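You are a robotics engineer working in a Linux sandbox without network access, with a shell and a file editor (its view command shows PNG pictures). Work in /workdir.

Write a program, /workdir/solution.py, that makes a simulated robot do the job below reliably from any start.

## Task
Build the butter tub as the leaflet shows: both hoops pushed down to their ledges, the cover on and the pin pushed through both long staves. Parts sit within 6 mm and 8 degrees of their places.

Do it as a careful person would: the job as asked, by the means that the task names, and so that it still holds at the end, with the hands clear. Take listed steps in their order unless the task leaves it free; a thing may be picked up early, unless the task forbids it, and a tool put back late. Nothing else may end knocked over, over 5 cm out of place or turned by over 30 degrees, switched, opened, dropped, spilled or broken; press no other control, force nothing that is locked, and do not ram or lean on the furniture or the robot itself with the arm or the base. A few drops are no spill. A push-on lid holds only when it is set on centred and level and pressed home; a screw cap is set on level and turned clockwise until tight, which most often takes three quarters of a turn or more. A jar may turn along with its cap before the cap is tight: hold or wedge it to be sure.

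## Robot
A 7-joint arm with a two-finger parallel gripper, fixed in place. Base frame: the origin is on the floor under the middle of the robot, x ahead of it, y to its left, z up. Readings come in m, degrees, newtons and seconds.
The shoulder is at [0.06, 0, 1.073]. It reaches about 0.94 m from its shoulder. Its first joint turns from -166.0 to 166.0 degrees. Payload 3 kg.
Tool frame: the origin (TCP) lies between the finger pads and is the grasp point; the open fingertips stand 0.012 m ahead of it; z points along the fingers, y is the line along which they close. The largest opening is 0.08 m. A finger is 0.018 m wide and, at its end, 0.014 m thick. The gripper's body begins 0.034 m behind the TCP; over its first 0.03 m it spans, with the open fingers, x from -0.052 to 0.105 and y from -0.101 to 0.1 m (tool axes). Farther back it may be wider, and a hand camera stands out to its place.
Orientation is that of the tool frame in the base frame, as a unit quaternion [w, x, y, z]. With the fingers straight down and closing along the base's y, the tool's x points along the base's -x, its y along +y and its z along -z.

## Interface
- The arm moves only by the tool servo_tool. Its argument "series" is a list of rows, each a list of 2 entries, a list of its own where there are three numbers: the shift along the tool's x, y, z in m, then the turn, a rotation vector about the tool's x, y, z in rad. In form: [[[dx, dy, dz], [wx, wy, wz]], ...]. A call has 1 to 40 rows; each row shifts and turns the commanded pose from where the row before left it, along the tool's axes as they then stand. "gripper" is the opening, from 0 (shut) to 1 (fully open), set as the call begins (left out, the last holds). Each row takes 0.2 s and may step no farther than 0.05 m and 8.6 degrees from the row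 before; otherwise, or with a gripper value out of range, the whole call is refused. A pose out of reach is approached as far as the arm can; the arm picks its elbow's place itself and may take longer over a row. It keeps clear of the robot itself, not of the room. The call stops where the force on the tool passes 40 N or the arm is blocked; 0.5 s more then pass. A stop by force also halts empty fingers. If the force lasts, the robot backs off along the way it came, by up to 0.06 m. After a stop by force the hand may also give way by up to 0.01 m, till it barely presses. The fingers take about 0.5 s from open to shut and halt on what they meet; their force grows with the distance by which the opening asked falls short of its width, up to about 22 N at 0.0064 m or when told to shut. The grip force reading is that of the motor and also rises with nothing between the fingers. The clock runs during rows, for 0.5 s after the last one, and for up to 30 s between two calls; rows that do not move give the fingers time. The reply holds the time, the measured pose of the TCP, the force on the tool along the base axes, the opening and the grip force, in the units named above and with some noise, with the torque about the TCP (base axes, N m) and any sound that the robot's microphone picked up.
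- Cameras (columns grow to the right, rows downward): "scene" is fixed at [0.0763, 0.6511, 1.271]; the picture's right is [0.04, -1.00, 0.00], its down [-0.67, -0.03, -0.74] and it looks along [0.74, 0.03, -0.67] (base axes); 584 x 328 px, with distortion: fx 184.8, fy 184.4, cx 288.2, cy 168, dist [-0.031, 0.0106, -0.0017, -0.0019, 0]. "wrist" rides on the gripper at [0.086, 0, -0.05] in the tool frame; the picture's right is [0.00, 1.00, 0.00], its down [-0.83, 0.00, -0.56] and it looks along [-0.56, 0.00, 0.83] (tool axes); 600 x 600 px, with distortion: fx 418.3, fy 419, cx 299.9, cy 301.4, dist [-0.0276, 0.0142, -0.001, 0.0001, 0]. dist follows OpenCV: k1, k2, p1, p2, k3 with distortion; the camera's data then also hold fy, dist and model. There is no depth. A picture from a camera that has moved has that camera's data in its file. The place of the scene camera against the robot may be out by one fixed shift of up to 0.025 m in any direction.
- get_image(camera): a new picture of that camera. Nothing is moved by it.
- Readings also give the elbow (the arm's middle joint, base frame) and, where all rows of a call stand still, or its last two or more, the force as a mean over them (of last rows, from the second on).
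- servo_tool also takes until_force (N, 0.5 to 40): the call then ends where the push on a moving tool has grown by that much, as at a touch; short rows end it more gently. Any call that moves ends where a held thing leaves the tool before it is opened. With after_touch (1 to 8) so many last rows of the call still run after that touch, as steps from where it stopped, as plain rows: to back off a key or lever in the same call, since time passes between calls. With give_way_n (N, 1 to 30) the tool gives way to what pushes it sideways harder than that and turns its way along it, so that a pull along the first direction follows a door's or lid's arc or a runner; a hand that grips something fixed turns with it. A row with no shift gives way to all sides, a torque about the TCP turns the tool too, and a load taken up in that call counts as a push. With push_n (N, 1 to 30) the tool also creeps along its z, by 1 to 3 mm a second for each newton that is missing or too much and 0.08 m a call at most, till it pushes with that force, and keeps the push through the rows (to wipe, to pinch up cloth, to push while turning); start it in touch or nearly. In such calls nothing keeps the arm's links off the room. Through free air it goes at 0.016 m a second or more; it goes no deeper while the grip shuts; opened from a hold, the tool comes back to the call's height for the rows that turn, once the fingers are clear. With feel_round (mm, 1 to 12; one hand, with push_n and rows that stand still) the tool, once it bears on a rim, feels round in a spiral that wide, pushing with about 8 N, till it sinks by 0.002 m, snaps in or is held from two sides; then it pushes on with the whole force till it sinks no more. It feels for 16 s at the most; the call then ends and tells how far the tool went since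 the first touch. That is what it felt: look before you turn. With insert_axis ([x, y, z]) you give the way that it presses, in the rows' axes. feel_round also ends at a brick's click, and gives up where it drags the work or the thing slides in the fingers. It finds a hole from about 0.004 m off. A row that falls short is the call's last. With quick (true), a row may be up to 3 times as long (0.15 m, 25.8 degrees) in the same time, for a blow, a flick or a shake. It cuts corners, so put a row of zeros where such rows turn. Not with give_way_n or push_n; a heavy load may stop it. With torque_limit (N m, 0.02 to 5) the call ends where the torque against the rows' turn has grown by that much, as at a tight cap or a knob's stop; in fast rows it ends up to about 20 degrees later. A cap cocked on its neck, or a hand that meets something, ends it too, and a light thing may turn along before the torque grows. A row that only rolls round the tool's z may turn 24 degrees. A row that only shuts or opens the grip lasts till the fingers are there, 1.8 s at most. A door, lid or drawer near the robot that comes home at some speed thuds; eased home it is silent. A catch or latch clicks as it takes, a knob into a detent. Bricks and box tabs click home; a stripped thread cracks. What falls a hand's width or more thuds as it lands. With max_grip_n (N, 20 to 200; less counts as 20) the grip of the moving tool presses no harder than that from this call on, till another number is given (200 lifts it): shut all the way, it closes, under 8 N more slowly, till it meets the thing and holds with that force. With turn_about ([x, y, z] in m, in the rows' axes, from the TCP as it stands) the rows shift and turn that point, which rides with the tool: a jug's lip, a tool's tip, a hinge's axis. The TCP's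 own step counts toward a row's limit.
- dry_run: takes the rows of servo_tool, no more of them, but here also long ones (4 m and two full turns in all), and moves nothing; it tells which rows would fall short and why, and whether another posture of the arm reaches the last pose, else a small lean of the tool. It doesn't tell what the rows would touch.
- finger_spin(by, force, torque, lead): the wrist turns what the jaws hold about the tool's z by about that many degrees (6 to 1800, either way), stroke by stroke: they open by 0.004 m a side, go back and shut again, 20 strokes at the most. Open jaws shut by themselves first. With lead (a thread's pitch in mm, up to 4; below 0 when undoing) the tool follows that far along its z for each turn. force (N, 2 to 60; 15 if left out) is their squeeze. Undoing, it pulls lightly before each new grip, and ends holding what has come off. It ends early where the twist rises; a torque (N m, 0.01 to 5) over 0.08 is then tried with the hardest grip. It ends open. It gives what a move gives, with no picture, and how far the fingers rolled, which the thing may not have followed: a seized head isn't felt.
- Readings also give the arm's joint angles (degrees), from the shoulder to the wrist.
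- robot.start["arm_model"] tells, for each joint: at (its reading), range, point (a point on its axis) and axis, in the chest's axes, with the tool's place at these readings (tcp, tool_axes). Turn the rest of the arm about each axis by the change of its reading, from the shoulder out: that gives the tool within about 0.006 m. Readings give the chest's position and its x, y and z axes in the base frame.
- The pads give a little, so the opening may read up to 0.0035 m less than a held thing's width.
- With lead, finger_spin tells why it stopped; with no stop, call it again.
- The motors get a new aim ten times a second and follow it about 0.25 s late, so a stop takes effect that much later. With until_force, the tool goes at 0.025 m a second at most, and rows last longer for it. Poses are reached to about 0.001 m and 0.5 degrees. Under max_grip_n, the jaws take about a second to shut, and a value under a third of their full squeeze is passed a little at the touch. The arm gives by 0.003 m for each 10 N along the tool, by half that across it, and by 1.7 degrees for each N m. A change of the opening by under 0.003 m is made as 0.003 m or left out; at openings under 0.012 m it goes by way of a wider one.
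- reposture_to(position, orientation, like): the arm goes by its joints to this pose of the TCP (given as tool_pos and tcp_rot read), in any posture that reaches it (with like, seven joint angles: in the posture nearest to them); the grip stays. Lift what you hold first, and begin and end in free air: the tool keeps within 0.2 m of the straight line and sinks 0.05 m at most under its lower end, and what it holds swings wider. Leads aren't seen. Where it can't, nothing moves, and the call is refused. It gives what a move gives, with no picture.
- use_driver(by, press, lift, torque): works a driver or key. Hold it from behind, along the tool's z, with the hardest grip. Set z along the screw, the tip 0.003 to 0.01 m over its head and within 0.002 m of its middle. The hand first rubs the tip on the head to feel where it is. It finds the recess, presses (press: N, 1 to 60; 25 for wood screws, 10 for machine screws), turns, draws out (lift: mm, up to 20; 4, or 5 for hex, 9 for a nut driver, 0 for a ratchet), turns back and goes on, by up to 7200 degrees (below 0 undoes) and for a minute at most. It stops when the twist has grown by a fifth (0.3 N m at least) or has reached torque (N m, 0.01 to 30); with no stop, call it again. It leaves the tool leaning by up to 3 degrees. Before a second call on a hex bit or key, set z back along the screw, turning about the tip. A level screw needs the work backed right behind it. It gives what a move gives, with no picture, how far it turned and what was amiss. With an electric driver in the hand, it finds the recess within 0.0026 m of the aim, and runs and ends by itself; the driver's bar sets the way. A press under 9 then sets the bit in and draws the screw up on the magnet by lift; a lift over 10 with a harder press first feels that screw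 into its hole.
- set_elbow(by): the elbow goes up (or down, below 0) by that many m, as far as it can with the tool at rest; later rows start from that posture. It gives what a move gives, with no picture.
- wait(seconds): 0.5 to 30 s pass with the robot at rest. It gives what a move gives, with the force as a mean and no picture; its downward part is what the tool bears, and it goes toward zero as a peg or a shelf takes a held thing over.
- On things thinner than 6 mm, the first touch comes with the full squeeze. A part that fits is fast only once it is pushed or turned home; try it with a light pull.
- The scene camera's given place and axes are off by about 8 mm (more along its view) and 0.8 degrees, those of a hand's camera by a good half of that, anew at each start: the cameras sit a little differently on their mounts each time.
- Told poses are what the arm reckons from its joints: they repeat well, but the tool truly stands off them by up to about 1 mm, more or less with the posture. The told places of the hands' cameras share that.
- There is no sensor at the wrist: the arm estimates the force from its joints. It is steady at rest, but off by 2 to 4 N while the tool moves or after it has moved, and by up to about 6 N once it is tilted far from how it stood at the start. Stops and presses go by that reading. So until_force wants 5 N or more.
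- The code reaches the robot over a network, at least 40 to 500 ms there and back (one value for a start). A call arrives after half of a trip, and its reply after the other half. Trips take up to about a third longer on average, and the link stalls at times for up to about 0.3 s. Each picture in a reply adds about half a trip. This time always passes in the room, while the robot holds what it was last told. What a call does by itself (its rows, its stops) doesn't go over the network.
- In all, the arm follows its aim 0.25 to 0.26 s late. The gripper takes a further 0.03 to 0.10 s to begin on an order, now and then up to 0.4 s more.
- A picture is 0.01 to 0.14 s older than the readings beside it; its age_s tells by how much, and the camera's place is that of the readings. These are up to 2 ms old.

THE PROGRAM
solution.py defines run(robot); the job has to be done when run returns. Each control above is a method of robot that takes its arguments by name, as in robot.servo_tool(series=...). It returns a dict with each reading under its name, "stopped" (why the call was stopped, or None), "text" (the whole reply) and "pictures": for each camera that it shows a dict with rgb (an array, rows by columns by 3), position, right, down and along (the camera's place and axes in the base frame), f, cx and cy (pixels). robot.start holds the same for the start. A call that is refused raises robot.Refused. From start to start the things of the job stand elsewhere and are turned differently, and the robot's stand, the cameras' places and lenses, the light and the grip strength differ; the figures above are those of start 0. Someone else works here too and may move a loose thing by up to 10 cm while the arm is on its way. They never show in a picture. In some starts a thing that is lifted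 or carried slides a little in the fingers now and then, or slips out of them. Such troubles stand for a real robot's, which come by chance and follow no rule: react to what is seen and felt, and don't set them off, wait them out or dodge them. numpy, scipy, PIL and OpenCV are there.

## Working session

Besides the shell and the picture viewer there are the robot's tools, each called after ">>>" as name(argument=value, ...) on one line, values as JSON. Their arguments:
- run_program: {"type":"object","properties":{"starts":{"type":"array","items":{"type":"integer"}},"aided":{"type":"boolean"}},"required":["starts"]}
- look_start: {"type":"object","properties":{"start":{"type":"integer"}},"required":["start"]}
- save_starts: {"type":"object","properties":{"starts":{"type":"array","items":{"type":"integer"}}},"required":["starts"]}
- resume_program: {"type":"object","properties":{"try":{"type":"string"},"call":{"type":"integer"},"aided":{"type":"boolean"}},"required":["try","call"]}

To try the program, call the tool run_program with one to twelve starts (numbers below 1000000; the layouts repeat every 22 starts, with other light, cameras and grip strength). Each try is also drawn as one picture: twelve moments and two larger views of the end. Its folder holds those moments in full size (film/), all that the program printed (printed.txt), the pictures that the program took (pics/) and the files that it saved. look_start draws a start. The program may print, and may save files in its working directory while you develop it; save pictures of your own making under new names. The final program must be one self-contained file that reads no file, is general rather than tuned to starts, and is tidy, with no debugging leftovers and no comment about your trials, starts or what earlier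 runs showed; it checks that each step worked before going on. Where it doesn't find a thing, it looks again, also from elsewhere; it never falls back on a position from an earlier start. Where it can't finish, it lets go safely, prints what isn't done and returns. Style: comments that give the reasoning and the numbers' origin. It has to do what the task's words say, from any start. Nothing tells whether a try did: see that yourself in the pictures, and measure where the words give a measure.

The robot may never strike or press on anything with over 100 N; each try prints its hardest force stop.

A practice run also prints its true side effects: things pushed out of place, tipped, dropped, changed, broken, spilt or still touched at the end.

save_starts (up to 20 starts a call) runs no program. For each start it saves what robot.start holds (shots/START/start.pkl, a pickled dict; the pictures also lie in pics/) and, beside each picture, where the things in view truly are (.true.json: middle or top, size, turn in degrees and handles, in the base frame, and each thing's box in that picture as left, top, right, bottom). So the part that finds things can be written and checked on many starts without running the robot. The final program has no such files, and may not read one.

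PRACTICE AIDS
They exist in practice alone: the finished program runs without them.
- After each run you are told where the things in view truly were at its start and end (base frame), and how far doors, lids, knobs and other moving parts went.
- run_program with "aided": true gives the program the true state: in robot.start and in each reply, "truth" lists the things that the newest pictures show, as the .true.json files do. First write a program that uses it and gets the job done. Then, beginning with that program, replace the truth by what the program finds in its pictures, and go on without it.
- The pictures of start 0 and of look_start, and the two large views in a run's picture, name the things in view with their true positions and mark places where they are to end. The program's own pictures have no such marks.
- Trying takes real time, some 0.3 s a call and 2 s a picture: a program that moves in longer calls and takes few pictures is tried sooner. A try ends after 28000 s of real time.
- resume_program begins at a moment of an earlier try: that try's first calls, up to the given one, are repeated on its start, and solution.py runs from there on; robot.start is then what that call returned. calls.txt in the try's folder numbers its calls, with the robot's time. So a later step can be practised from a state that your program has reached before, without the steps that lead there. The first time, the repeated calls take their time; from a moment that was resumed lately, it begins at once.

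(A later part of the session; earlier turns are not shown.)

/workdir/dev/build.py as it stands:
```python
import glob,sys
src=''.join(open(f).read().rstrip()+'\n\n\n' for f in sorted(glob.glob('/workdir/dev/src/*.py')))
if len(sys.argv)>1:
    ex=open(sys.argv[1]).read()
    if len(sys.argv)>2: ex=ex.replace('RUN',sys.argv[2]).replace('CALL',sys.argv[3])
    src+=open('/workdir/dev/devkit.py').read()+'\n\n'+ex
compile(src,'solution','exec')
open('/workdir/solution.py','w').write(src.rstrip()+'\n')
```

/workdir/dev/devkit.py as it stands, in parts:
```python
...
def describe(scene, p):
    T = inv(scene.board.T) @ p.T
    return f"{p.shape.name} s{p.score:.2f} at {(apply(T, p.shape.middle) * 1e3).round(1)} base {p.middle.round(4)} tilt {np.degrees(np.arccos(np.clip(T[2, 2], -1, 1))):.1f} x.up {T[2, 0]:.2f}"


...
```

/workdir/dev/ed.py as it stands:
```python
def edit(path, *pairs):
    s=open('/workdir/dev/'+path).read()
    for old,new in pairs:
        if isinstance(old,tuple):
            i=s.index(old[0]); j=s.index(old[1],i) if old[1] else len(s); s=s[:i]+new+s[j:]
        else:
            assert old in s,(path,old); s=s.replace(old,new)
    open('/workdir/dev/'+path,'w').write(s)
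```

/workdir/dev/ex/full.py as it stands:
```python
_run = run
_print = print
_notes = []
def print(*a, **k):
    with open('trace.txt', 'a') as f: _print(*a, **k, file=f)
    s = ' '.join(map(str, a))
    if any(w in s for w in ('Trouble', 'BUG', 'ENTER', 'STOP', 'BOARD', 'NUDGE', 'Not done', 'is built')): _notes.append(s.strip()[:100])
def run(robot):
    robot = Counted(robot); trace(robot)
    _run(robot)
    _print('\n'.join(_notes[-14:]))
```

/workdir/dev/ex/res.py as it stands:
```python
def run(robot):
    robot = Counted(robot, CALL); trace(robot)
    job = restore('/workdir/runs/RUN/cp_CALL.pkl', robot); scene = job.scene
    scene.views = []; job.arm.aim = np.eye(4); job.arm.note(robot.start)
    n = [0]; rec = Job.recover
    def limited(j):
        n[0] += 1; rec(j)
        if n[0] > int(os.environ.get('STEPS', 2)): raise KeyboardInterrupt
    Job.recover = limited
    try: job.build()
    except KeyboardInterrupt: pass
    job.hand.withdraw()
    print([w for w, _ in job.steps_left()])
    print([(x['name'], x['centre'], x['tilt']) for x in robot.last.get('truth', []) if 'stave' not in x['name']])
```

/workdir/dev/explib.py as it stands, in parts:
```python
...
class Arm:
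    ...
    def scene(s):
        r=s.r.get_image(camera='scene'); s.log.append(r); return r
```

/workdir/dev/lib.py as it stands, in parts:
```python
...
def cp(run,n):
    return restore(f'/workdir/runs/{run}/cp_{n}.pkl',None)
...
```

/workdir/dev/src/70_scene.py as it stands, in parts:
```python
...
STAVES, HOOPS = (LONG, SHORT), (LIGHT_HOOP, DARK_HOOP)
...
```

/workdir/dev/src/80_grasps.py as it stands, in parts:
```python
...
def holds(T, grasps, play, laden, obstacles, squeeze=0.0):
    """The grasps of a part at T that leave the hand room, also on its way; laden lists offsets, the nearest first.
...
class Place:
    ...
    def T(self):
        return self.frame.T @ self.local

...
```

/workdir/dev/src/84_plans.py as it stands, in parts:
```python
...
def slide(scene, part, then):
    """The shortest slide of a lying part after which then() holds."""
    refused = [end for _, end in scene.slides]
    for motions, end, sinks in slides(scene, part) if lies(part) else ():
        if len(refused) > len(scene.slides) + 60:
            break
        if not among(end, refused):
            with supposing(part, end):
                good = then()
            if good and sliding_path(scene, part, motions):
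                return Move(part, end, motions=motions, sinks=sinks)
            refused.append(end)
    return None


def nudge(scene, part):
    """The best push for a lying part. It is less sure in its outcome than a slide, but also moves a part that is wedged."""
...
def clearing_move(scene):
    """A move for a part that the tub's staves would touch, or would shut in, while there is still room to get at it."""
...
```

View /workdir/pics/a.png

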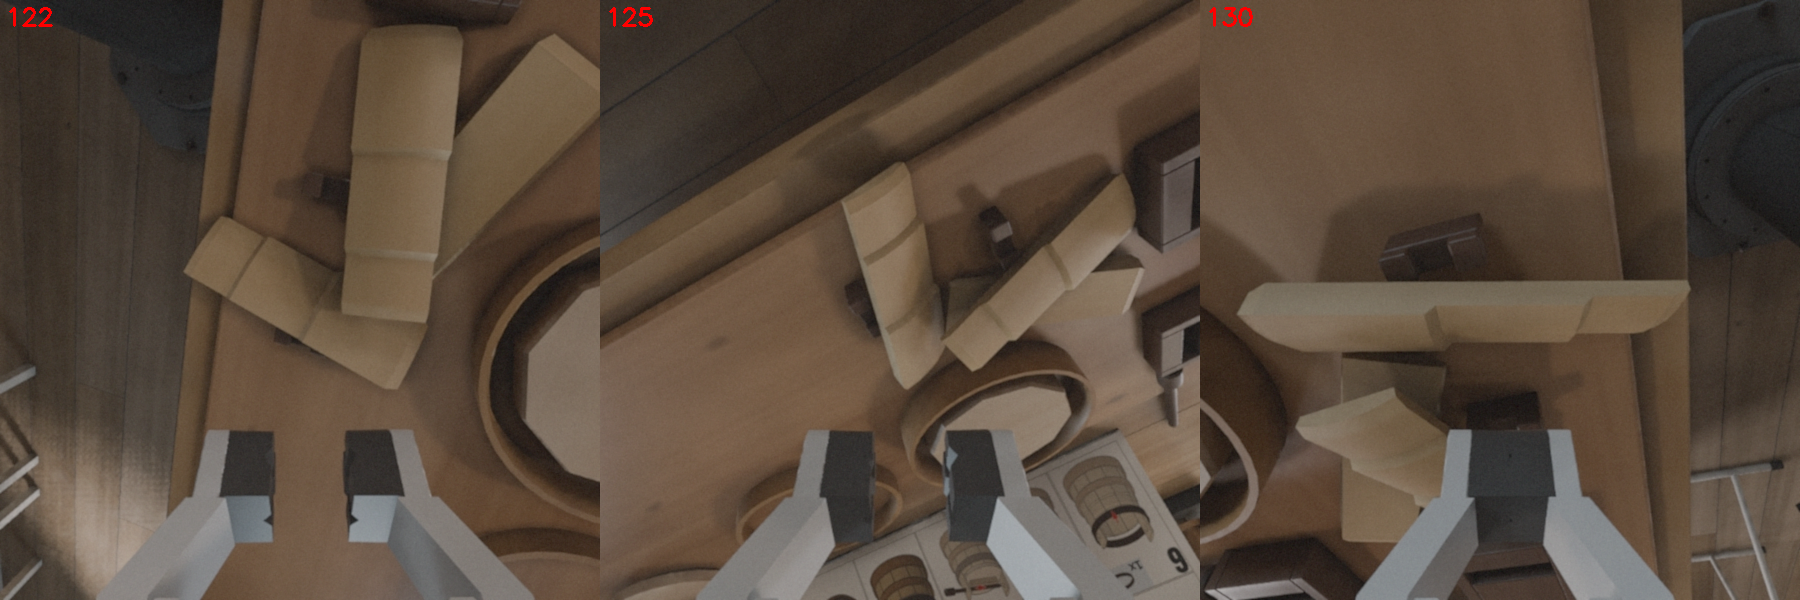

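```bash
cd /workdir/dev; cat > e1.py <<'EOF'
from ed import edit
edit('src/84_plans.py',
('''    """The shortest slide of a lying part after which then() holds."""
    refused = [end for _, end in scene.slides]
''','''    """The shortest slide of a lying part after which then() holds.

    A stave that leans on its side, by over 27 degrees, would tip when pressed, so it is pushed if that can be done.
    """
    push = part.shape in STAVES and abs(part.T[2, 1]) > 0.45 and nudge(scene, part)
    if push:
        return push
    refused = [end for _, end in scene.slides]
'''))
EOF
python e1.py; cat > t4.py <<'EOF'
from lib import *
j=cp('045_start264',119); s=j.scene
for p in s.loose: print(describe(s,p))
t=time.time(); m=clearing_move(s); print(time.time()-t)
print(m and (describe(s,m.part), m.step, m.motions is not None, m.plan))
EOF
python t4.py; cat src/70_scene.py
```

```text
light hoop s0.67 at [174.8  24.9   8.5] base [0.7351 0.1498 0.7382] tilt 0.1 x.up 0.00
dark hoop s0.61 at [ 391.9 -163.     8.8] base [ 0.7559 -0.1366  0.7385] tilt 0.2 x.up -0.00
cover s0.70 at [363.9  64.2  15.8] base [0.8967 0.0439 0.7454] tilt 0.1 x.up 0.00
short stave s0.67 at [ -61.6 -132.5   22.6] base [0.4566 0.2055 0.7523] tilt 74.2 x.up 0.96
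short stave s0.81 at [-441.8 -148.     1. ] base [0.1768 0.4634 0.7308] tilt 94.2 x.up -0.92
long stave s0.70 at [-533.8   39.1   -3. ] base [0.244  0.6608 0.7269] tilt 89.8 x.up 1.00
short stave s0.71 at [-252.7  -94.4   23.1] base [0.3484 0.3676 0.7529] tilt 73.5 x.up -0.96
short stave s0.72 at [-286.3   40.7   24.5] base [0.4202 0.4869 0.7543] tilt 71.9 x.up -0.95
long stave s0.65 at [-390.6   89.8    4. ] base [0.3811 0.5954 0.7339] tilt 94.2 x.up -0.99
short stave s0.61 at [-326.1   53.8   62.5] base [0.4013 0.5242 0.7923] tilt 0.1 x.up -0.00
short stave s0.69 at [   6.4 -163.6   15.9] base [0.4828 0.1355 0.7456] tilt 89.9 x.up 0.82
short stave s0.53 at [-374.7    4.5   61.7] base [0.332  0.5238 0.7916] tilt 0.2 x.up 0.00
short stave s0.62 at [ -63.2 -102.2    6.8] base [0.477  0.2281 0.7365] tilt 92.6 x.up -1.00
pin s0.79 at [-154.8  127.9    3.4] base [0.5748 0.4556 0.7332] tilt 83.9 x.up -0.99
0.9918723106384277
('short stave s0.69 at [   6.4 -163.6   15.9] base [0.4828 0.1355 0.7456] tilt 89.9 x.up 0.82', array([0.02, 0.  , 0.  ]), False, None)
# ------------------------------------------------------------------ what stands where

KIT = {LONG: 2, SHORT: 8, LIGHT_HOOP: 1, DARK_HOOP: 1, COVER: 1, PIN: 1}
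STAVES, HOOPS = (LONG, SHORT), (LIGHT_HOOP, DARK_HOOP)
RACKS_MIDDLE = np.array([np.mean(RACK_SLOTS), np.mean(RACK_ROWS), 0]) * MM
HOOPED_LEAN = -0.7      # degrees; a hoop draws the staves in till their joints are shut


def stave_for(k):
    """The kind of stave that belongs in the k-th of the ten places round the tub."""
    return SHORT if k % 5 else LONG


def below(z):
    return np.array([box((-2000, 2000), (-2000, 2000), (z / MM - 300, z / MM))])


def sliding_in(views):
    """The stiffness for a fit of something that slides on a level. A single view cannot tell a turn."""
    return SLIDING * [1, 1, 1, 1, 1, 1 if len(views) > 1 else 1e4]


def out_from_shoulder(points):
    return norm((points - SHOULDER)[..., :2], axis=-1)


class Scene:
    """The parts as last seen, and the ways to look at them."""

    def __init__(self, arm):
        self.arm = arm
        self.tub = self.board = self.leaflet = None
        self.surveyed = False
        self.loose = []             # parts that lie about
        self.built = {}             # parts in their places, by the place's name
        self.pushed = set()         # the kinds of hoop that were felt on their ledges
        self.strays = np.zeros((0, 2, 3))       # edges of whatever else stands up from the table
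        self.phantoms = []          # finds that close looks did not bear out
        self.slides = []            # from and to which poses parts were to be slid or pushed; none is made twice
        self.misses = []            # where a part would not go down
        self.rounds = 0             # how often it has looked round again
        self.views = []             # pictures taken since the hand last touched anything
        # Till the table is known, the hand keeps above the height at which it started.
        self.unknown = below(min(arm.T[2, 3] - 0.04, SHOULDER[2] - 0.06))

    @property
    def floor(self):
        return self.tub.T[2, 3] - BOARD_THICKNESS

    @property
    def clutter(self):
        return np.concatenate([NO_BOXES] + [post(line, self.floor) for line in self.strays])

    def parts(self, *without):
        fixtures = [p for p in (self.tub, self.board, self.leaflet) if p]
        return [p for p in fixtures + self.loose + list(self.built.values()) if p not in without]

    def obstacles(self, *without):
        table = below(self.floor) if self.board else NO_BOXES
        return np.concatenate([ROBOT_BULK, table, self.unknown, self.clutter, boxes_of(self.parts(*without))])

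    def missing(self, shape):
        return KIT[shape] - sum(p.shape is shape for p in self.parts())

    def on_board(self, *point):
        return apply(self.board.T, point)

    def look(self, eye, target, rolls=None):
        view = look(self.arm, eye, target, self.obstacles(), rolls)
        if view:
            self.views.append(view)
        return view

    def find_tub(self):
        """Sweep the hand camera round from on high till it shows the tub's bottom."""
        tub = spot_tub(self.arm.picture())
        self.arm.servo(shifted(self.arm.T, max(0.03, SHOULDER[2] + 0.02 - self.arm.T[2, 3]) * UP))
        for reach, azimuth in [(r, a * DEG) for r in (0.55, 0.35, 0.75) for a in (20, 60, 100, -20, -60, -100)]:
            if tub.score > 0.55:
                break
            way = level_dir(azimuth)
            view = self.look(SHOULDER + 0.75 * reach * way + 0.16 * UP, SHOULDER + reach * way - 0.35 * UP)
            tub = spot_tub(view) if view else tub
        if tub.score <= 0.55:
            raise Trouble("the tub's bottom is not to be seen")
        self.tub = tub

    def find_board(self):
        """See the tub from several sides, which gives a first calibration; then find the board."""
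        tub = self.tub
        # The leaflet on its stand is the tallest thing near the work, at 0.26 m.
        self.unknown = below(tub.T[2, 3] + 0.265)
        inward = heading(SHOULDER - tub.middle) + 0.4 * np.sin(2 * self.rounds)
        sightings = []
        for side, lean, roll in ((0, 0.17, 0), (75, 0.15, 70), (-75, 0.15, -70), (0, 0.01, 130), (0, 0.06, -130)):
            eye = tub.middle + lean * level_dir(inward + side * DEG) + 0.35 * UP
            view = self.look(eye, tub.middle, (roll + np.array([0, -25, 25, -50, 50])) * DEG)
            own = view and spot_tub(view)
            if own and own.score > 0.5 and norm(own.middle - tub.middle) < 0.15:
                own.T = nearest_turn(own.T, (sightings[0][2] if sightings else own).T, 36 * DEG)
                sightings.append((0, view, own))
        if len(sightings) < 3:
            self.rounds += 1
            raise Trouble("the tub's bottom is not to be seen from enough sides")
        tub.T = sightings[0][2].T
        calibrate(self.arm.calibration, [tub], sightings)
        self.views = [view for _, view, _ in sightings]
        self.board = find_board(tub, self.views)
        if not self.board:
            self.rounds += 1
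            raise Trouble("the board is not to be seen")
        tub.T = nearest_turn(tub.T, self.board.T, 36 * DEG)

    def recalibrate(self, views):
        """Many views of the racks and the tub fix the camera's place to a few tenths of a millimetre."""
        for reaches in ((10, 7, 4, 2), (7, 4, 2), (5, 3, 2)):
            parts = [self.tub, self.board]
            sightings = [(k, view, rate(fit(Part(p.shape, p.T), [view], reaches=reaches, stiffness=LOOSE / 4), [view]))
                         for k, p in enumerate(parts) for view in views]
            calibrate(self.arm.calibration, parts, [s for s in sightings if s[2].score > 0.3])

    def scan(self, stations):
        """Look from each station; each later round stands 0.04 m off to another side."""
        aside = 0.04 * level_dir(2.4 * self.rounds) * (self.rounds > 0)
        for eye, target in stations:
            self.look(self.on_board(*eye) + aside, self.on_board(*target))

    def survey(self):
        """Look over the whole board and find the kit's parts and all that stands about."""
        self.find_tub()
        self.find_board()
        self.scan(RIGHT_STATIONS)
        self.recalibrate(self.views)
        self.leaflet = find_leaflet(space_lines(self.views, self.floor, self.floor + 0.3)[0], self.board)
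        if self.leaflet:
            self.unknown = below(self.floor + 0.2)      # a long stave may stand anywhere
        self.scan(STAVE_STATIONS)
        self.recalibrate(self.views)
        self.search(self.views)
        self.comb()
        self.unknown, self.surveyed = NO_BOXES, True

    def comb(self):
        """The hand could run into a stave that stands unseen, so missing ones are sought first, most where odd edges show."""
        spots = [self.on_board(x, y, 0) for x, y in product((-0.47, -0.33, -0.19, -0.05), (-0.13, 0.05))]
        while spots and any(self.missing(shape) > 0 for shape in STAVES):
            hints = np.concatenate([self.strays.reshape(-1, 3), [part.middle for part in self.parts()]])
            spots.sort(key=lambda spot: np.exp(-(norm((hints - spot)[:, :2], axis=1) / 0.1) ** 2).sum())
            self.look_round(spots.pop(), 0.16)

    def search(self, views):
        """Find the missing parts in these views; what else stands up in them is kept as clutter."""
        lines, votes = space_lines(views, self.floor - 4 * MM, self.floor + 0.3)
        near = (np.abs(apply(inv(self.board.T), lines.mean(1))[:, :2] - (-0.05, 0)) < (0.7, 0.35)).all(1)
        lines, votes = lines[near], votes[near]
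        for shape, x in product((LIGHT_HOOP, DARK_HOOP, COVER), (0.3, -0.3)):
            if self.missing(shape):
                self.adopt([find_flat(shape, views, self.parts(), self.on_board(x, 0, 0), 0.38, self.floor)])
        wanted = self.missing(LONG) + self.missing(SHORT)
        if wanted > 0:
            x, y = np.meshgrid(np.arange(-0.66, 0.36, 0.003), np.arange(-0.26, 0.26, 0.003))
            grid = np.float32(apply(self.board.T, np.dstack([x, y, 0 * x])))
            self.adopt(find_staves(lines, views, self.parts(), self.floor, grid, wanted))
        if self.missing(PIN):
            self.adopt(find_pins(views, self.parts(), self.on_board(0, 0, 0), 0.62, self.floor))
        odd = (votes >= 3) & (lines[..., 2].max(1) > self.floor + 0.025) & unexplained(lines, self.parts(), 6 * MM)
        unseen = sum(view.shows(self.strays.mean(1)) for view in views) < 4
        self.strays = np.concatenate([lines[odd], self.strays[unseen & unexplained(self.strays, self.parts(), 6 * MM)]])

    def adopt(self, finds):
        """Take finds for parts of the kit. One that has proved false before has to be very clear."""
        for part in filter(None, finds):
            refuted = any(p.shape is part.shape and norm(p.middle - part.middle) < 0.015 for p in self.phantoms)
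            if (part.shape in STAVES or self.missing(part.shape)) and (part.score > 0.55 or not refuted):
                self.loose.append(part)

    def review(self, views):
        """Bring the known parts up to date with these views, forget those that have gone, and seek the missing."""
        self.refit_board(showing(views, self.on_board(*RACKS_MIDDLE), 4))
        near = showing(views, self.tub.middle + 0.1 * UP, 7)
        if len(near) > 2:
            for k in self.review_tub(near, 0.2):
                if LIGHT_HOOP not in self.built:        # staves within a hoop cannot go anywhere
                    self.forget(self.built[k])
        for part in self.loose + [self.built[shape] for shape in (COVER, PIN) if shape in self.built]:
            near = showing(views, part.middle, 6)
            if len(near) > 2 and not self.update(part, near, 0.36):
                self.forget(part)
        if len(views) > 2:
            self.search(views)
        self.sort_out()

    def review_tub(self, views, least):
        """Refit the tub, its staves and its hoops; gives the places of the staves that the views do not bear out."""
        found, doubtful = self.refit_tub(views), []
        # Staves that have settled in the groove may turn that fit by 2 degrees, so the floor counts more while it shows.
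        bottom = self.refit(self.tub, views, (5, 3, 2, 2), SLIDING)
        if bottom.score > 0.45 and not self.pushed:
            self.tub.T = bottom.T
        for k in (0, 5) if COVER in self.built else range(10):
            shape, stave = stave_for(k), self.built.get(k)
            if stave or self.missing(shape):
                cover = near_boxes(self.tub, views, solid(self.parts(stave)))
                fits = [rate(fit(Part(self.crown(k), groove_place(self, k, lean).T), views, cover, (5, 3, 2), SLIDING), views, cover)
                        for lean in ([HOOPED_LEAN] if self.pushed else (0, 2, -2, -4, -6, -8))]
                # An empty place scores about 0.1, a stave 0.4 to 0.8. Most staves stand upright.
                crown = max(fits, key=lambda f: f.score + 0.1 * (f is fits[0]))
                if crown.score > (least if stave else 0.4):
                    self.built[k] = stave = stave or Part(shape, crown.T)
                    stave.T, stave.score = crown.T, crown.score
                elif stave and crown.shown > 150:
                    doubtful.append(k)
        for shape in self.pushed:
            hoop = self.built[shape]
            hoop.T = self.tub.T @ pose(p=HOME[shape] * UP)
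            hoop.T = self.refit(hoop, views, (3, 2), SLIDING).T
        if not self.refit_tub(views) and not found:
            raise Trouble("the tub is not to be seen")
        return doubtful

    def sort_out(self):
        """Parts that have come to their places count as built, and those that have left them as loose."""
        others = self.loose + [self.built.pop(shape) for shape in (COVER, PIN) if shape in self.built]
        self.loose = []
        for part in others:
            name = place_of(self, part)
            if name is None or name in self.built:
                self.loose.append(part)
            else:
                self.built[name] = part

    def forget(self, part):
        self.loose = [p for p in self.loose if p is not part]
        self.built = {name: p for name, p in self.built.items() if p is not part}

    def rise(self):
        """Go up out of the work, and keep above it: a long stave may stand anywhere now."""
        self.views = []
        if self.arm.T[2, 3] < self.floor + 0.2:
            self.arm.feel(shifted(self.arm.T, (self.floor + 0.22 - self.arm.T[2, 3]) * UP), force=12, step=0.02)
        self.unknown = below(self.floor + 0.2)

    def look_round(self, point, wide=0.13):
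        """Look at a place from all sides, from above anything that may stand there now."""
        self.rise()
        middle = np.r_[point[:2], self.floor + 0.02]
        start = heading(self.arm.T[:3, 3] - middle)
        for k in range(7):
            way = level_dir(start + k * 2 * np.pi / 7)
            self.look(middle + wide * way + 0.31 * UP, middle + 0.25 * wide * way)
        self.review(self.views)
        self.unknown = NO_BOXES

    def look_into_tub(self):
        """Three pictures from above, which show the tops of all the staves; once there are hoops, more from the side."""
        top = self.tub.T[:3, 3] + SHORT_TOP * UP
        start, wide = heading(self.arm.T[:3, 3] - top), 0.14 if self.pushed else 0.09
        eyes = [top + wide * level_dir(start + k * 120 * DEG) + 0.21 * UP for k in range(3)]
        return list(filter(None, (self.look(eye, top - 0.02 * UP) for eye in eyes)))

    def look_at_holes(self):
        """Fit the long staves to pictures from where the pin comes, which show both holes."""
        holes = apply(self.tub.T, HOLE_HEIGHT * UP)
        eyes = [holes + self.tub.T[:3, :3] @ (0.15 * level_dir(a * DEG) + 0.09 * UP) for a in (-30, 0, 30)]
        views = list(filter(None, (self.look(eye, holes) for eye in eyes)))
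        if len(views) > 1:
            self.review_tub(views, 0.3)
            for k in (0, 5):
                stave = self.built[k]
                crown = fit(Part(self.crown(k), stave.T), views, solid(self.parts(stave)), (4, 3, 2, 2), LEVEL)
                stave.T = crown.T if norm(crown.middle - stave.middle) < 2.5 * MM else stave.T

    def look_everywhere(self):
        self.rise()
        self.rounds += 1
        self.scan(RIGHT_STATIONS + STAVE_STATIONS)
        self.review(self.views)
        self.unknown = NO_BOXES

    def inspect(self, part, count=2, distance=0.22):
        """Take close pictures of a part from sides that show much of it and lie well apart."""
        ways = np.array([np.cos(e) * level_dir(a) + np.sin(e) * UP
                         for e in (48 * DEG, 68 * DEG) for a in np.arange(10) * 36 * DEG])
        eyes = part.middle + distance * ways
        points, cover = apply(part.T, part.shape.points[::4]), boxes_of(self.parts(part, self.board, self.tub))
        merit = np.array([1 - hidden(eye, points, cover).mean() for eye in eyes])
        merit += 0.4 * np.abs(ways @ part.T[:3, 0]) * (part.shape in STAVES) - 8 * np.maximum(0, out_from_shoulder(eyes) - 0.7)
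        views = []
        for _ in range(count + 3):
            spread = np.min([angle_between(ways, v.eye - part.middle) for v in views] + [np.full(len(ways), 45 * DEG)], 0)
            k = np.argmax(merit + 1.5 * spread - 0.4 * norm(eyes - self.arm.T[:3, 3], axis=1))
            merit[k] = -np.inf
            views += filter(None, [self.look(eyes[k], part.middle)])
            if len(views) == count:
                break
        return views

    def refit(self, part, views, reaches=(5, 3, 2, 2), stiffness=LOOSE):
        """A copy of the part fitted to the views, with the other parts in the way."""
        cover = near_boxes(part, views, solid(self.parts(part)))
        return rate(fit(Part(part.shape, part.T), views, cover, reaches, stiffness), views, cover)

    def stand_under(self, shape, T):
        """The height of what an upright stave stands on. Its steps look alike, so pictures alone may miss it by 3 mm."""
        foot = T[:3, 3]
        if shape not in STAVES or T[2, 2] < np.cos(8 * DEG):
            return None
        in_tub = norm((foot - self.tub.T[:3, 3])[:2]) < 0.07
        height = self.floor + BOARD_THICKNESS * within(apply(inv(self.board.T), foot), BOARD_AREA) + GROOVE_FLOOR * in_tub
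        return height if abs(foot[2] - height) < 7 * MM else None

    def sunken(self, part):
        """Whether the part would reach into the board or the table, by more than a fit can be off."""
        points = apply(part.T, part.shape.points)
        ground = self.floor + BOARD_THICKNESS * within(apply(inv(self.board.T), points), BOARD_AREA, 6 * MM)
        return (points[:, 2] < ground - 4.5 * MM).any()

    def update(self, part, views, least=0.42):
        """Fit a part anew from where it was; False if the views do not bear it out there or close by."""
        cover = near_boxes(part, views, solid(self.parts(part)))

        def attempt(T, reaches):
            stand = self.stand_under(part.shape, T)
            if stand is None:
                return rate(fit(Part(part.shape, T), views, cover, reaches), views, cover)
            return rate(fit(Part(part.shape, shifted(T, (stand - T[2, 3]) * UP)), views, cover, reaches, STANDING), views, cover)

        fits = [attempt(part.T, (3, 2, 2)), attempt(part.T, (10, 7, 4, 3, 2, 2))]
        if max(f.score for f in fits) < 0.66:
            steps = [d * MM * axis for axis in part.T[:3, :3].T for d in (-7, 7)]
            steps += [d * MM * part.T[:3, 0 if part.shape is COVER else 2] for d in (-28, -16, 16, 28)]
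            fits += ([settle_pin(part.T, views, cover)] if part.shape is PIN
                     else [attempt(shifted(part.T, step), (8, 5, 3, 2, 2)) for step in steps])
        best = likeliest_fit([f for f in fits if not self.sunken(f)], part.T)
        if best and part.shape in STAVES and part in self.loose and len(views) > 1:
            turned = best_turn(best, views, cover)
            best = turned if turned.gain > 1.1 * best.gain and not self.sunken(turned) else best
        if best and best.score > least:
            part.T, part.score = best.T, best.score
            return True
        # A part that the others hide cannot be said to have gone.
        return attempt(part.T, ()).shown < 60 * len(views)

    def crown(self, k):
        return crown_shape(stave_for(k), tuple(side for side in (-1, 1) if (k + side) % 10 not in self.built))

    def whole_tub(self):
        """The tub's bottom and what shows of the parts on it, as one part. A hoop counts once it is down."""
        own = inv(self.tub.T)
        parts = {name: p for name, p in self.built.items() if name not in HOOPS or name in self.pushed}
        edges = [carried(own @ p.T, (self.crown(name) if p.shape in STAVES else p.shape).edges) for name, p in parts.items()
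                 if p.shape is not SHORT or COVER not in parts]
        return Part(Shape("tub", edges + [BOTTOM.edges], BOTTOM.boxes, placed(own, solid([self.tub, *parts.values()]))), self.tub.T)

    def refit_tub(self, views, cover=NO_BOXES):
        """The tub slides on the board at a nudge, and what is built on it goes along. False if it is not found.

        A single view, half filled by the held part, can only follow a shift of up to 3 mm; several find the tub farther off.
        """
        whole, several = self.whole_tub(), len(views) > 1
        cover = np.concatenate([cover, near_boxes(whole, views, solid(self.loose))])

        def attempt(T):
            return rate(fit(Part(whole.shape, T), views, cover, (5, 4, 3, 2, 2), sliding_in(views)), views, cover)

        tub = attempt(whole.T)
        if tub.shown < 400:
            return True
        if tub.score < (0.3 if several else 0.45):
            rivals = map(attempt, slid_poses(whole, views, 0.12 if several else 0.03, 32 * DEG * several))
            tub = max([tub, *rivals], key=lambda p: p.score + (0.04 if tub.score < 0.3 else 0.08) * (p is tub))
        if not self.built:      # the floor's ten flats look alike
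            tub.T = nearest_turn(tub.T, self.board.T, 36 * DEG)
        self.tub.score = tub.score
        if tub.score < 0.22 if several else tub.score < 0.13 or norm(tub.middle - whole.middle) > 3 * MM:
            return False
        for part in self.built.values():
            part.T = tub.T @ inv(self.tub.T) @ part.T
        self.tub.T = tub.T
        return True

    def refit_board(self, views, cover=NO_BOXES):
        """The board, too, may be pushed along with all that lies on it. It is known by its racks, if they are near."""
        board, cover = self.board, np.concatenate([cover, solid(self.parts(self.board))])
        views = [view for view in views if norm(view.eye - self.on_board(*RACKS_MIDDLE)) < 0.42]

        def attempt(T, reaches=(8, 5, 3, 2, 2)):
            return rate(fit(Part(RACKS, T), views, cover, reaches, sliding_in(views)), views, cover)

        unmoved = views and attempt(board.T, ())
        if not views or unmoved.shown < 800 or unmoved.score > 0.5:
            return
        racks = attempt(board.T)
        if racks.score < 0.45:      # by less than half the slots' spacing, since they look alike
            racks = max([racks] + [attempt(T) for T in slid_poses(unmoved, views, 0.026, 3 * DEG)], key=lambda p: p.gain)
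        points = RACKS.points[np.concatenate([seen(unmoved, view, cover) for view in views])]
        moved = norm(apply(racks.T, points) - apply(unmoved.T, points), axis=1).mean()
        if racks.score > max(0.45, unmoved.score + 0.15) and moved > 1.5 * MM:
            # A small shift may be an old one, and the tub is looked at far more often than the racks.
            kept = [self.leaflet] + [self.tub, *self.built.values()] * int(moved < 3 * MM)
            motion = racks.T @ inv(board.T)
            for part in [p for p in self.parts(*kept) if within(apply(inv(board.T), p.middle), BOARD_AREA)]:
                part.T = motion @ part.T

    def check(self, part):
        """Look closely at a part, unless that has just been done; if it has gone, look for it."""
        close = [v for v in self.views if norm(v.eye - part.middle) < 0.28 and angle_between(v.T[:3, 2], part.middle - v.eye) < 15 * DEG]
        views = close if len(close) > 1 else self.inspect(part)
        self.refit_board(views)
        if len(views) > 1 and self.update(part, views):
            part.doubts = 0
            return views
        part.doubts += 1
        if part.doubts > 1:
            self.forget(part)
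            self.phantoms.append(part)
        self.look_round(part.middle)
        raise Trouble(f"the {part.shape.name} was not where it had been seen")


def post(line, floor):
    """A box from the table up to a line in space."""
    way = (line[1] - line[0]) * [1, 1, 0]
    half = norm(way) / 2 / MM + 3
    return placed(pose(rot(2, heading(way)), (*line.mean(0)[:2], floor)),
                  np.array([box((-half, half), (-3, 3), (0, (line[:, 2].max() - floor) / MM + 2))]))


# Eye and target in the board's frame. These show the leaflet's stand and what lies right of the tub.
RIGHT_STATIONS = ([((x, -0.08, 0.39), (0.9 * x, 0.16, 0.03)) for x in (0.0, 0.15, 0.3, 0.45)]
                  + [((x, -0.2, 0.36), (0.9 * x + 0.05, -0.1, 0)) for x in (0.55, 0.42)]
                  + [((x, -0.26, 0.37), (x + 0.03, -0.08, 0)) for x in (0.28, 0.12)])
# Slanting views from the front and along the racks, which show standing
# staves, and views from above. Neighbours are some 0.13 m apart, so that each place is in five or more of them.
STAVE_STATIONS = ([((x, -0.34, 0.31), (x - 0.02, -0.06, 0.02)) for x in (0.0, -0.14, -0.28, -0.42)]
                  + [((-0.58, -0.22, 0.33), (-0.42, -0.06, 0.02))]
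                  + [((x, -0.1, 0.37), (x - 0.03, -0.04, 0)) for x in (-0.52, -0.39, -0.26, -0.13)]
                  + [((-0.06, 0.0, 0.3), (-0.28, 0.0, 0.02))]
                  + [((x, 0.06, 0.35), (x - 0.03, 0.05, 0)) for x in (-0.18, -0.31, -0.44)]
                  + [((-0.5, 0.0, 0.31), (-0.26, 0.0, 0.02))])
```

```bash
cd /workdir/dev; sed -i "s/os.environ.get('STEPS', 2)/os.environ.get('STEPS', 3)/" ex/res.py; python build.py ex/res.py 045_start264 119
```

```text
(no output)
```

>>> resume_program(try="045_start264", call=119, aided=true)

```text
start 264: the program ran to its end; ended at 420 s after 133 calls; force stops 0; side effects: none; picture: runs/047_start264/film.png
truly, at the start (base frame, m): long stave middle [0.381, 0.594, 0.734], turned 12.0 degrees; short stave middle [0.177, 0.463, 0.731], turned -53.0 degrees; short stave middle [0.421, 0.486, 0.754], turned -147.0 degrees; short stave middle [0.349, 0.367, 0.753], turned -148.0 degrees; short stave middle [0.483, 0.135, 0.746], turned 120.0 degrees; long stave middle [0.245, 0.66, 0.727], turned -30.0 degrees; short stave middle [0.477, 0.227, 0.736], turned 48.0 degrees; short stave middle [0.402, 0.523, 0.792], turned -112.0 degrees; short stave middle [0.457, 0.205, 0.753], turned 139.0 degrees; short stave middle [0.5, 0.316, 0.792], turned -115.0 degrees; light hoop middle [0.735, 0.149, 0.738], turned -45.0 degrees; dark hoop middle [0.756, -0.138, 0.738], turned -125.0 degrees; tub cover middle [0.897, 0.043, 0.746], turned -67.0 degrees; locking pin middle [0.575, 0.455, 0.733], turned -128.0 degrees; stave board middle [0.559, 0.219, 0.736], turned -45.0 degrees; tub bottom middle [0.594, 0.255, 0.744], turned -45.0 degrees
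truly, at the end (base frame, m): long stave middle [0.381, 0.594, 0.734], turned 12.0 degrees; short stave middle [0.177, 0.463, 0.731], turned -53.0 degrees; short stave middle [0.421, 0.486, 0.754], turned -147.0 degrees; short stave middle [0.349, 0.367, 0.753], turned -148.0 degrees; short stave middle [0.471, 0.134, 0.745], turned 115.0 degrees; long stave middle [0.245, 0.66, 0.727], turned -30.0 degrees; short stave middle [0.233, 0.425, 0.792], turned -45.0 degrees; short stave middle [0.402, 0.523, 0.792], turned -112.0 degrees; short stave middle [0.45, 0.408, 0.792], turned -45.0 degrees; short stave middle [0.332, 0.522, 0.792], turned -44.0 degrees; light hoop middle [0.735, 0.149, 0.738], turned -45.0 degrees; dark hoop middle [0.756, -0.138, 0.738], turned -125.0 degrees; tub cover middle [0.897, 0.043, 0.746], turned -67.0 degrees; locking pin middle [0.575, 0.455, 0.733], turned -128.0 degrees
 -> NUDGE (21,-149,16) cinf
   update short stave True s0.81 2 [ 0.1  0.1 -0.4] [0.1 0.  0. ]
   glance [0.1 0.  0. ]
   update light hoop True s0.67 3 [ 0.4  0.1 -0.4] [-0. -0. -0.]
   update short stave True s0.70 6 [0.  0.1 0. ] [ 0.1  0.  -0. ]
   update short stave False s0.81 6 [0. 0. 0.] [-0. -0. -0.]
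   update short stave True s0.63 6 [ 0.1 -0.1 -0. ] [-0.3  0.2  0.3]
[156 t253 c5] SEARCH 7 missing {} strays 0 UNSEEN [] UNTRUE []
checkpoint 156  t=253 cpu=5
[156 t253 c6] MOVE short stave (10,-159,16) up [ 0.79 -0.61  0.  ] -> NUDGE (7,-179,16) cinf
   update short stave True s0.73 2 [-0.2  0.3 -0.3] [-0.   0.1  0.1]
   glance [ 0. -0. -0.]
   tub True s0.68 [ 0.1 -0.1 -0. ] [0.  0.  0.3]
   tub True s0.69 [ 0. -0.  0.] [ 0.  0. -0.]
  TUB doubt [] 
   update short stave True s0.67 6 [ 0.4  0.9 -0.8] [0.7 0.1 0.7]
   update short stave True s0.68 3 [ 1.9  0.1 -0.7] [ 0.5 -2.7 -0.6]
   update short stave True s0.75 6 [-0.4  1.3 -4.6] [-7.   4.5 -6.8]
[197 t319 c8] SEARCH 7 missing {} strays 0 UNSEEN [] UNTRUE []
checkpoint 197  t=319 cpu=8
[197 t319 c10] MOVE short stave (-63,-133,23) up [0.96 0.01 0.27] -> None (-210,5,62) c2.2
   update short stave True s0.73 2 [-0.3 -0.1 -0.1] [ 0.   0.1 -0.2]
  take w40 at [14.  0. 90.] way [-0.79  0.   -0.62] down -0.93 
   glance [ 0.2  0.1 -0. ]
   held s0.75   [214 t347 c11] in hand gap 39.1 True [ 0.8  0.2 -0.2] [ 1.  -1.  -0.6]
   held s0.77   [219 t356 c11] in hand gap 39.1 True [ 0.4  1.6 -0.3] [-0.1  0.2 -0.3]
   feel short 1.4 F [-0.3  2.9  4.6] stopped in row 14: the force on the tool changed b
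checkpoint 222  t=365 cpu=12
[222 t365 c13] MOVE short stave (-64,-102,7) up [-1.    0.06 -0.  ] -> None (-375,-135,62) c2.9
   update short stave True s0.57 2 [ 0.3  0.6 -0.2] [0.1 0.1 1.4]
  take w40 at [-4.  0. 69.] way [ 0.98  0.   -0.17] down -0.98 shallow
   glance [-0.1 -0.1 -0.2]
   feel short 1.7 F [1.4 0.6 2.1] stopped in row 13: the force on the tool changed b
   held s0.90   [242 t396 c14] in hand gap 38.6 True [-1.1 -0.   0.7] [-0.1  1.   2.5]
   held s0.75   [248 t405 c14] in hand gap 38.4 True [-0.7 -0.1 -0.1] [-0.1  0.   0.2]
checkpoint 251  t=413 cpu=14
['the staves', 'putting the light hoop on', 'pushing the light hoop down', 'putting the dark hoop on', 'pushing the dark hoop down', 'putting the cover on', 'putting the pin on']
[('light hoop', [0.735, 0.149, 0.738], 0), ('dark hoop', [0.756, -0.138, 0.738], 0), ('tub cover', [0.897, 0.043, 0.746], 0), ('locking pin', [0.575, 0.455, 0.733], 6)]
```

```bash
cd /workdir/dev; python build.py ex/full.py
```

```text
(no output)
```

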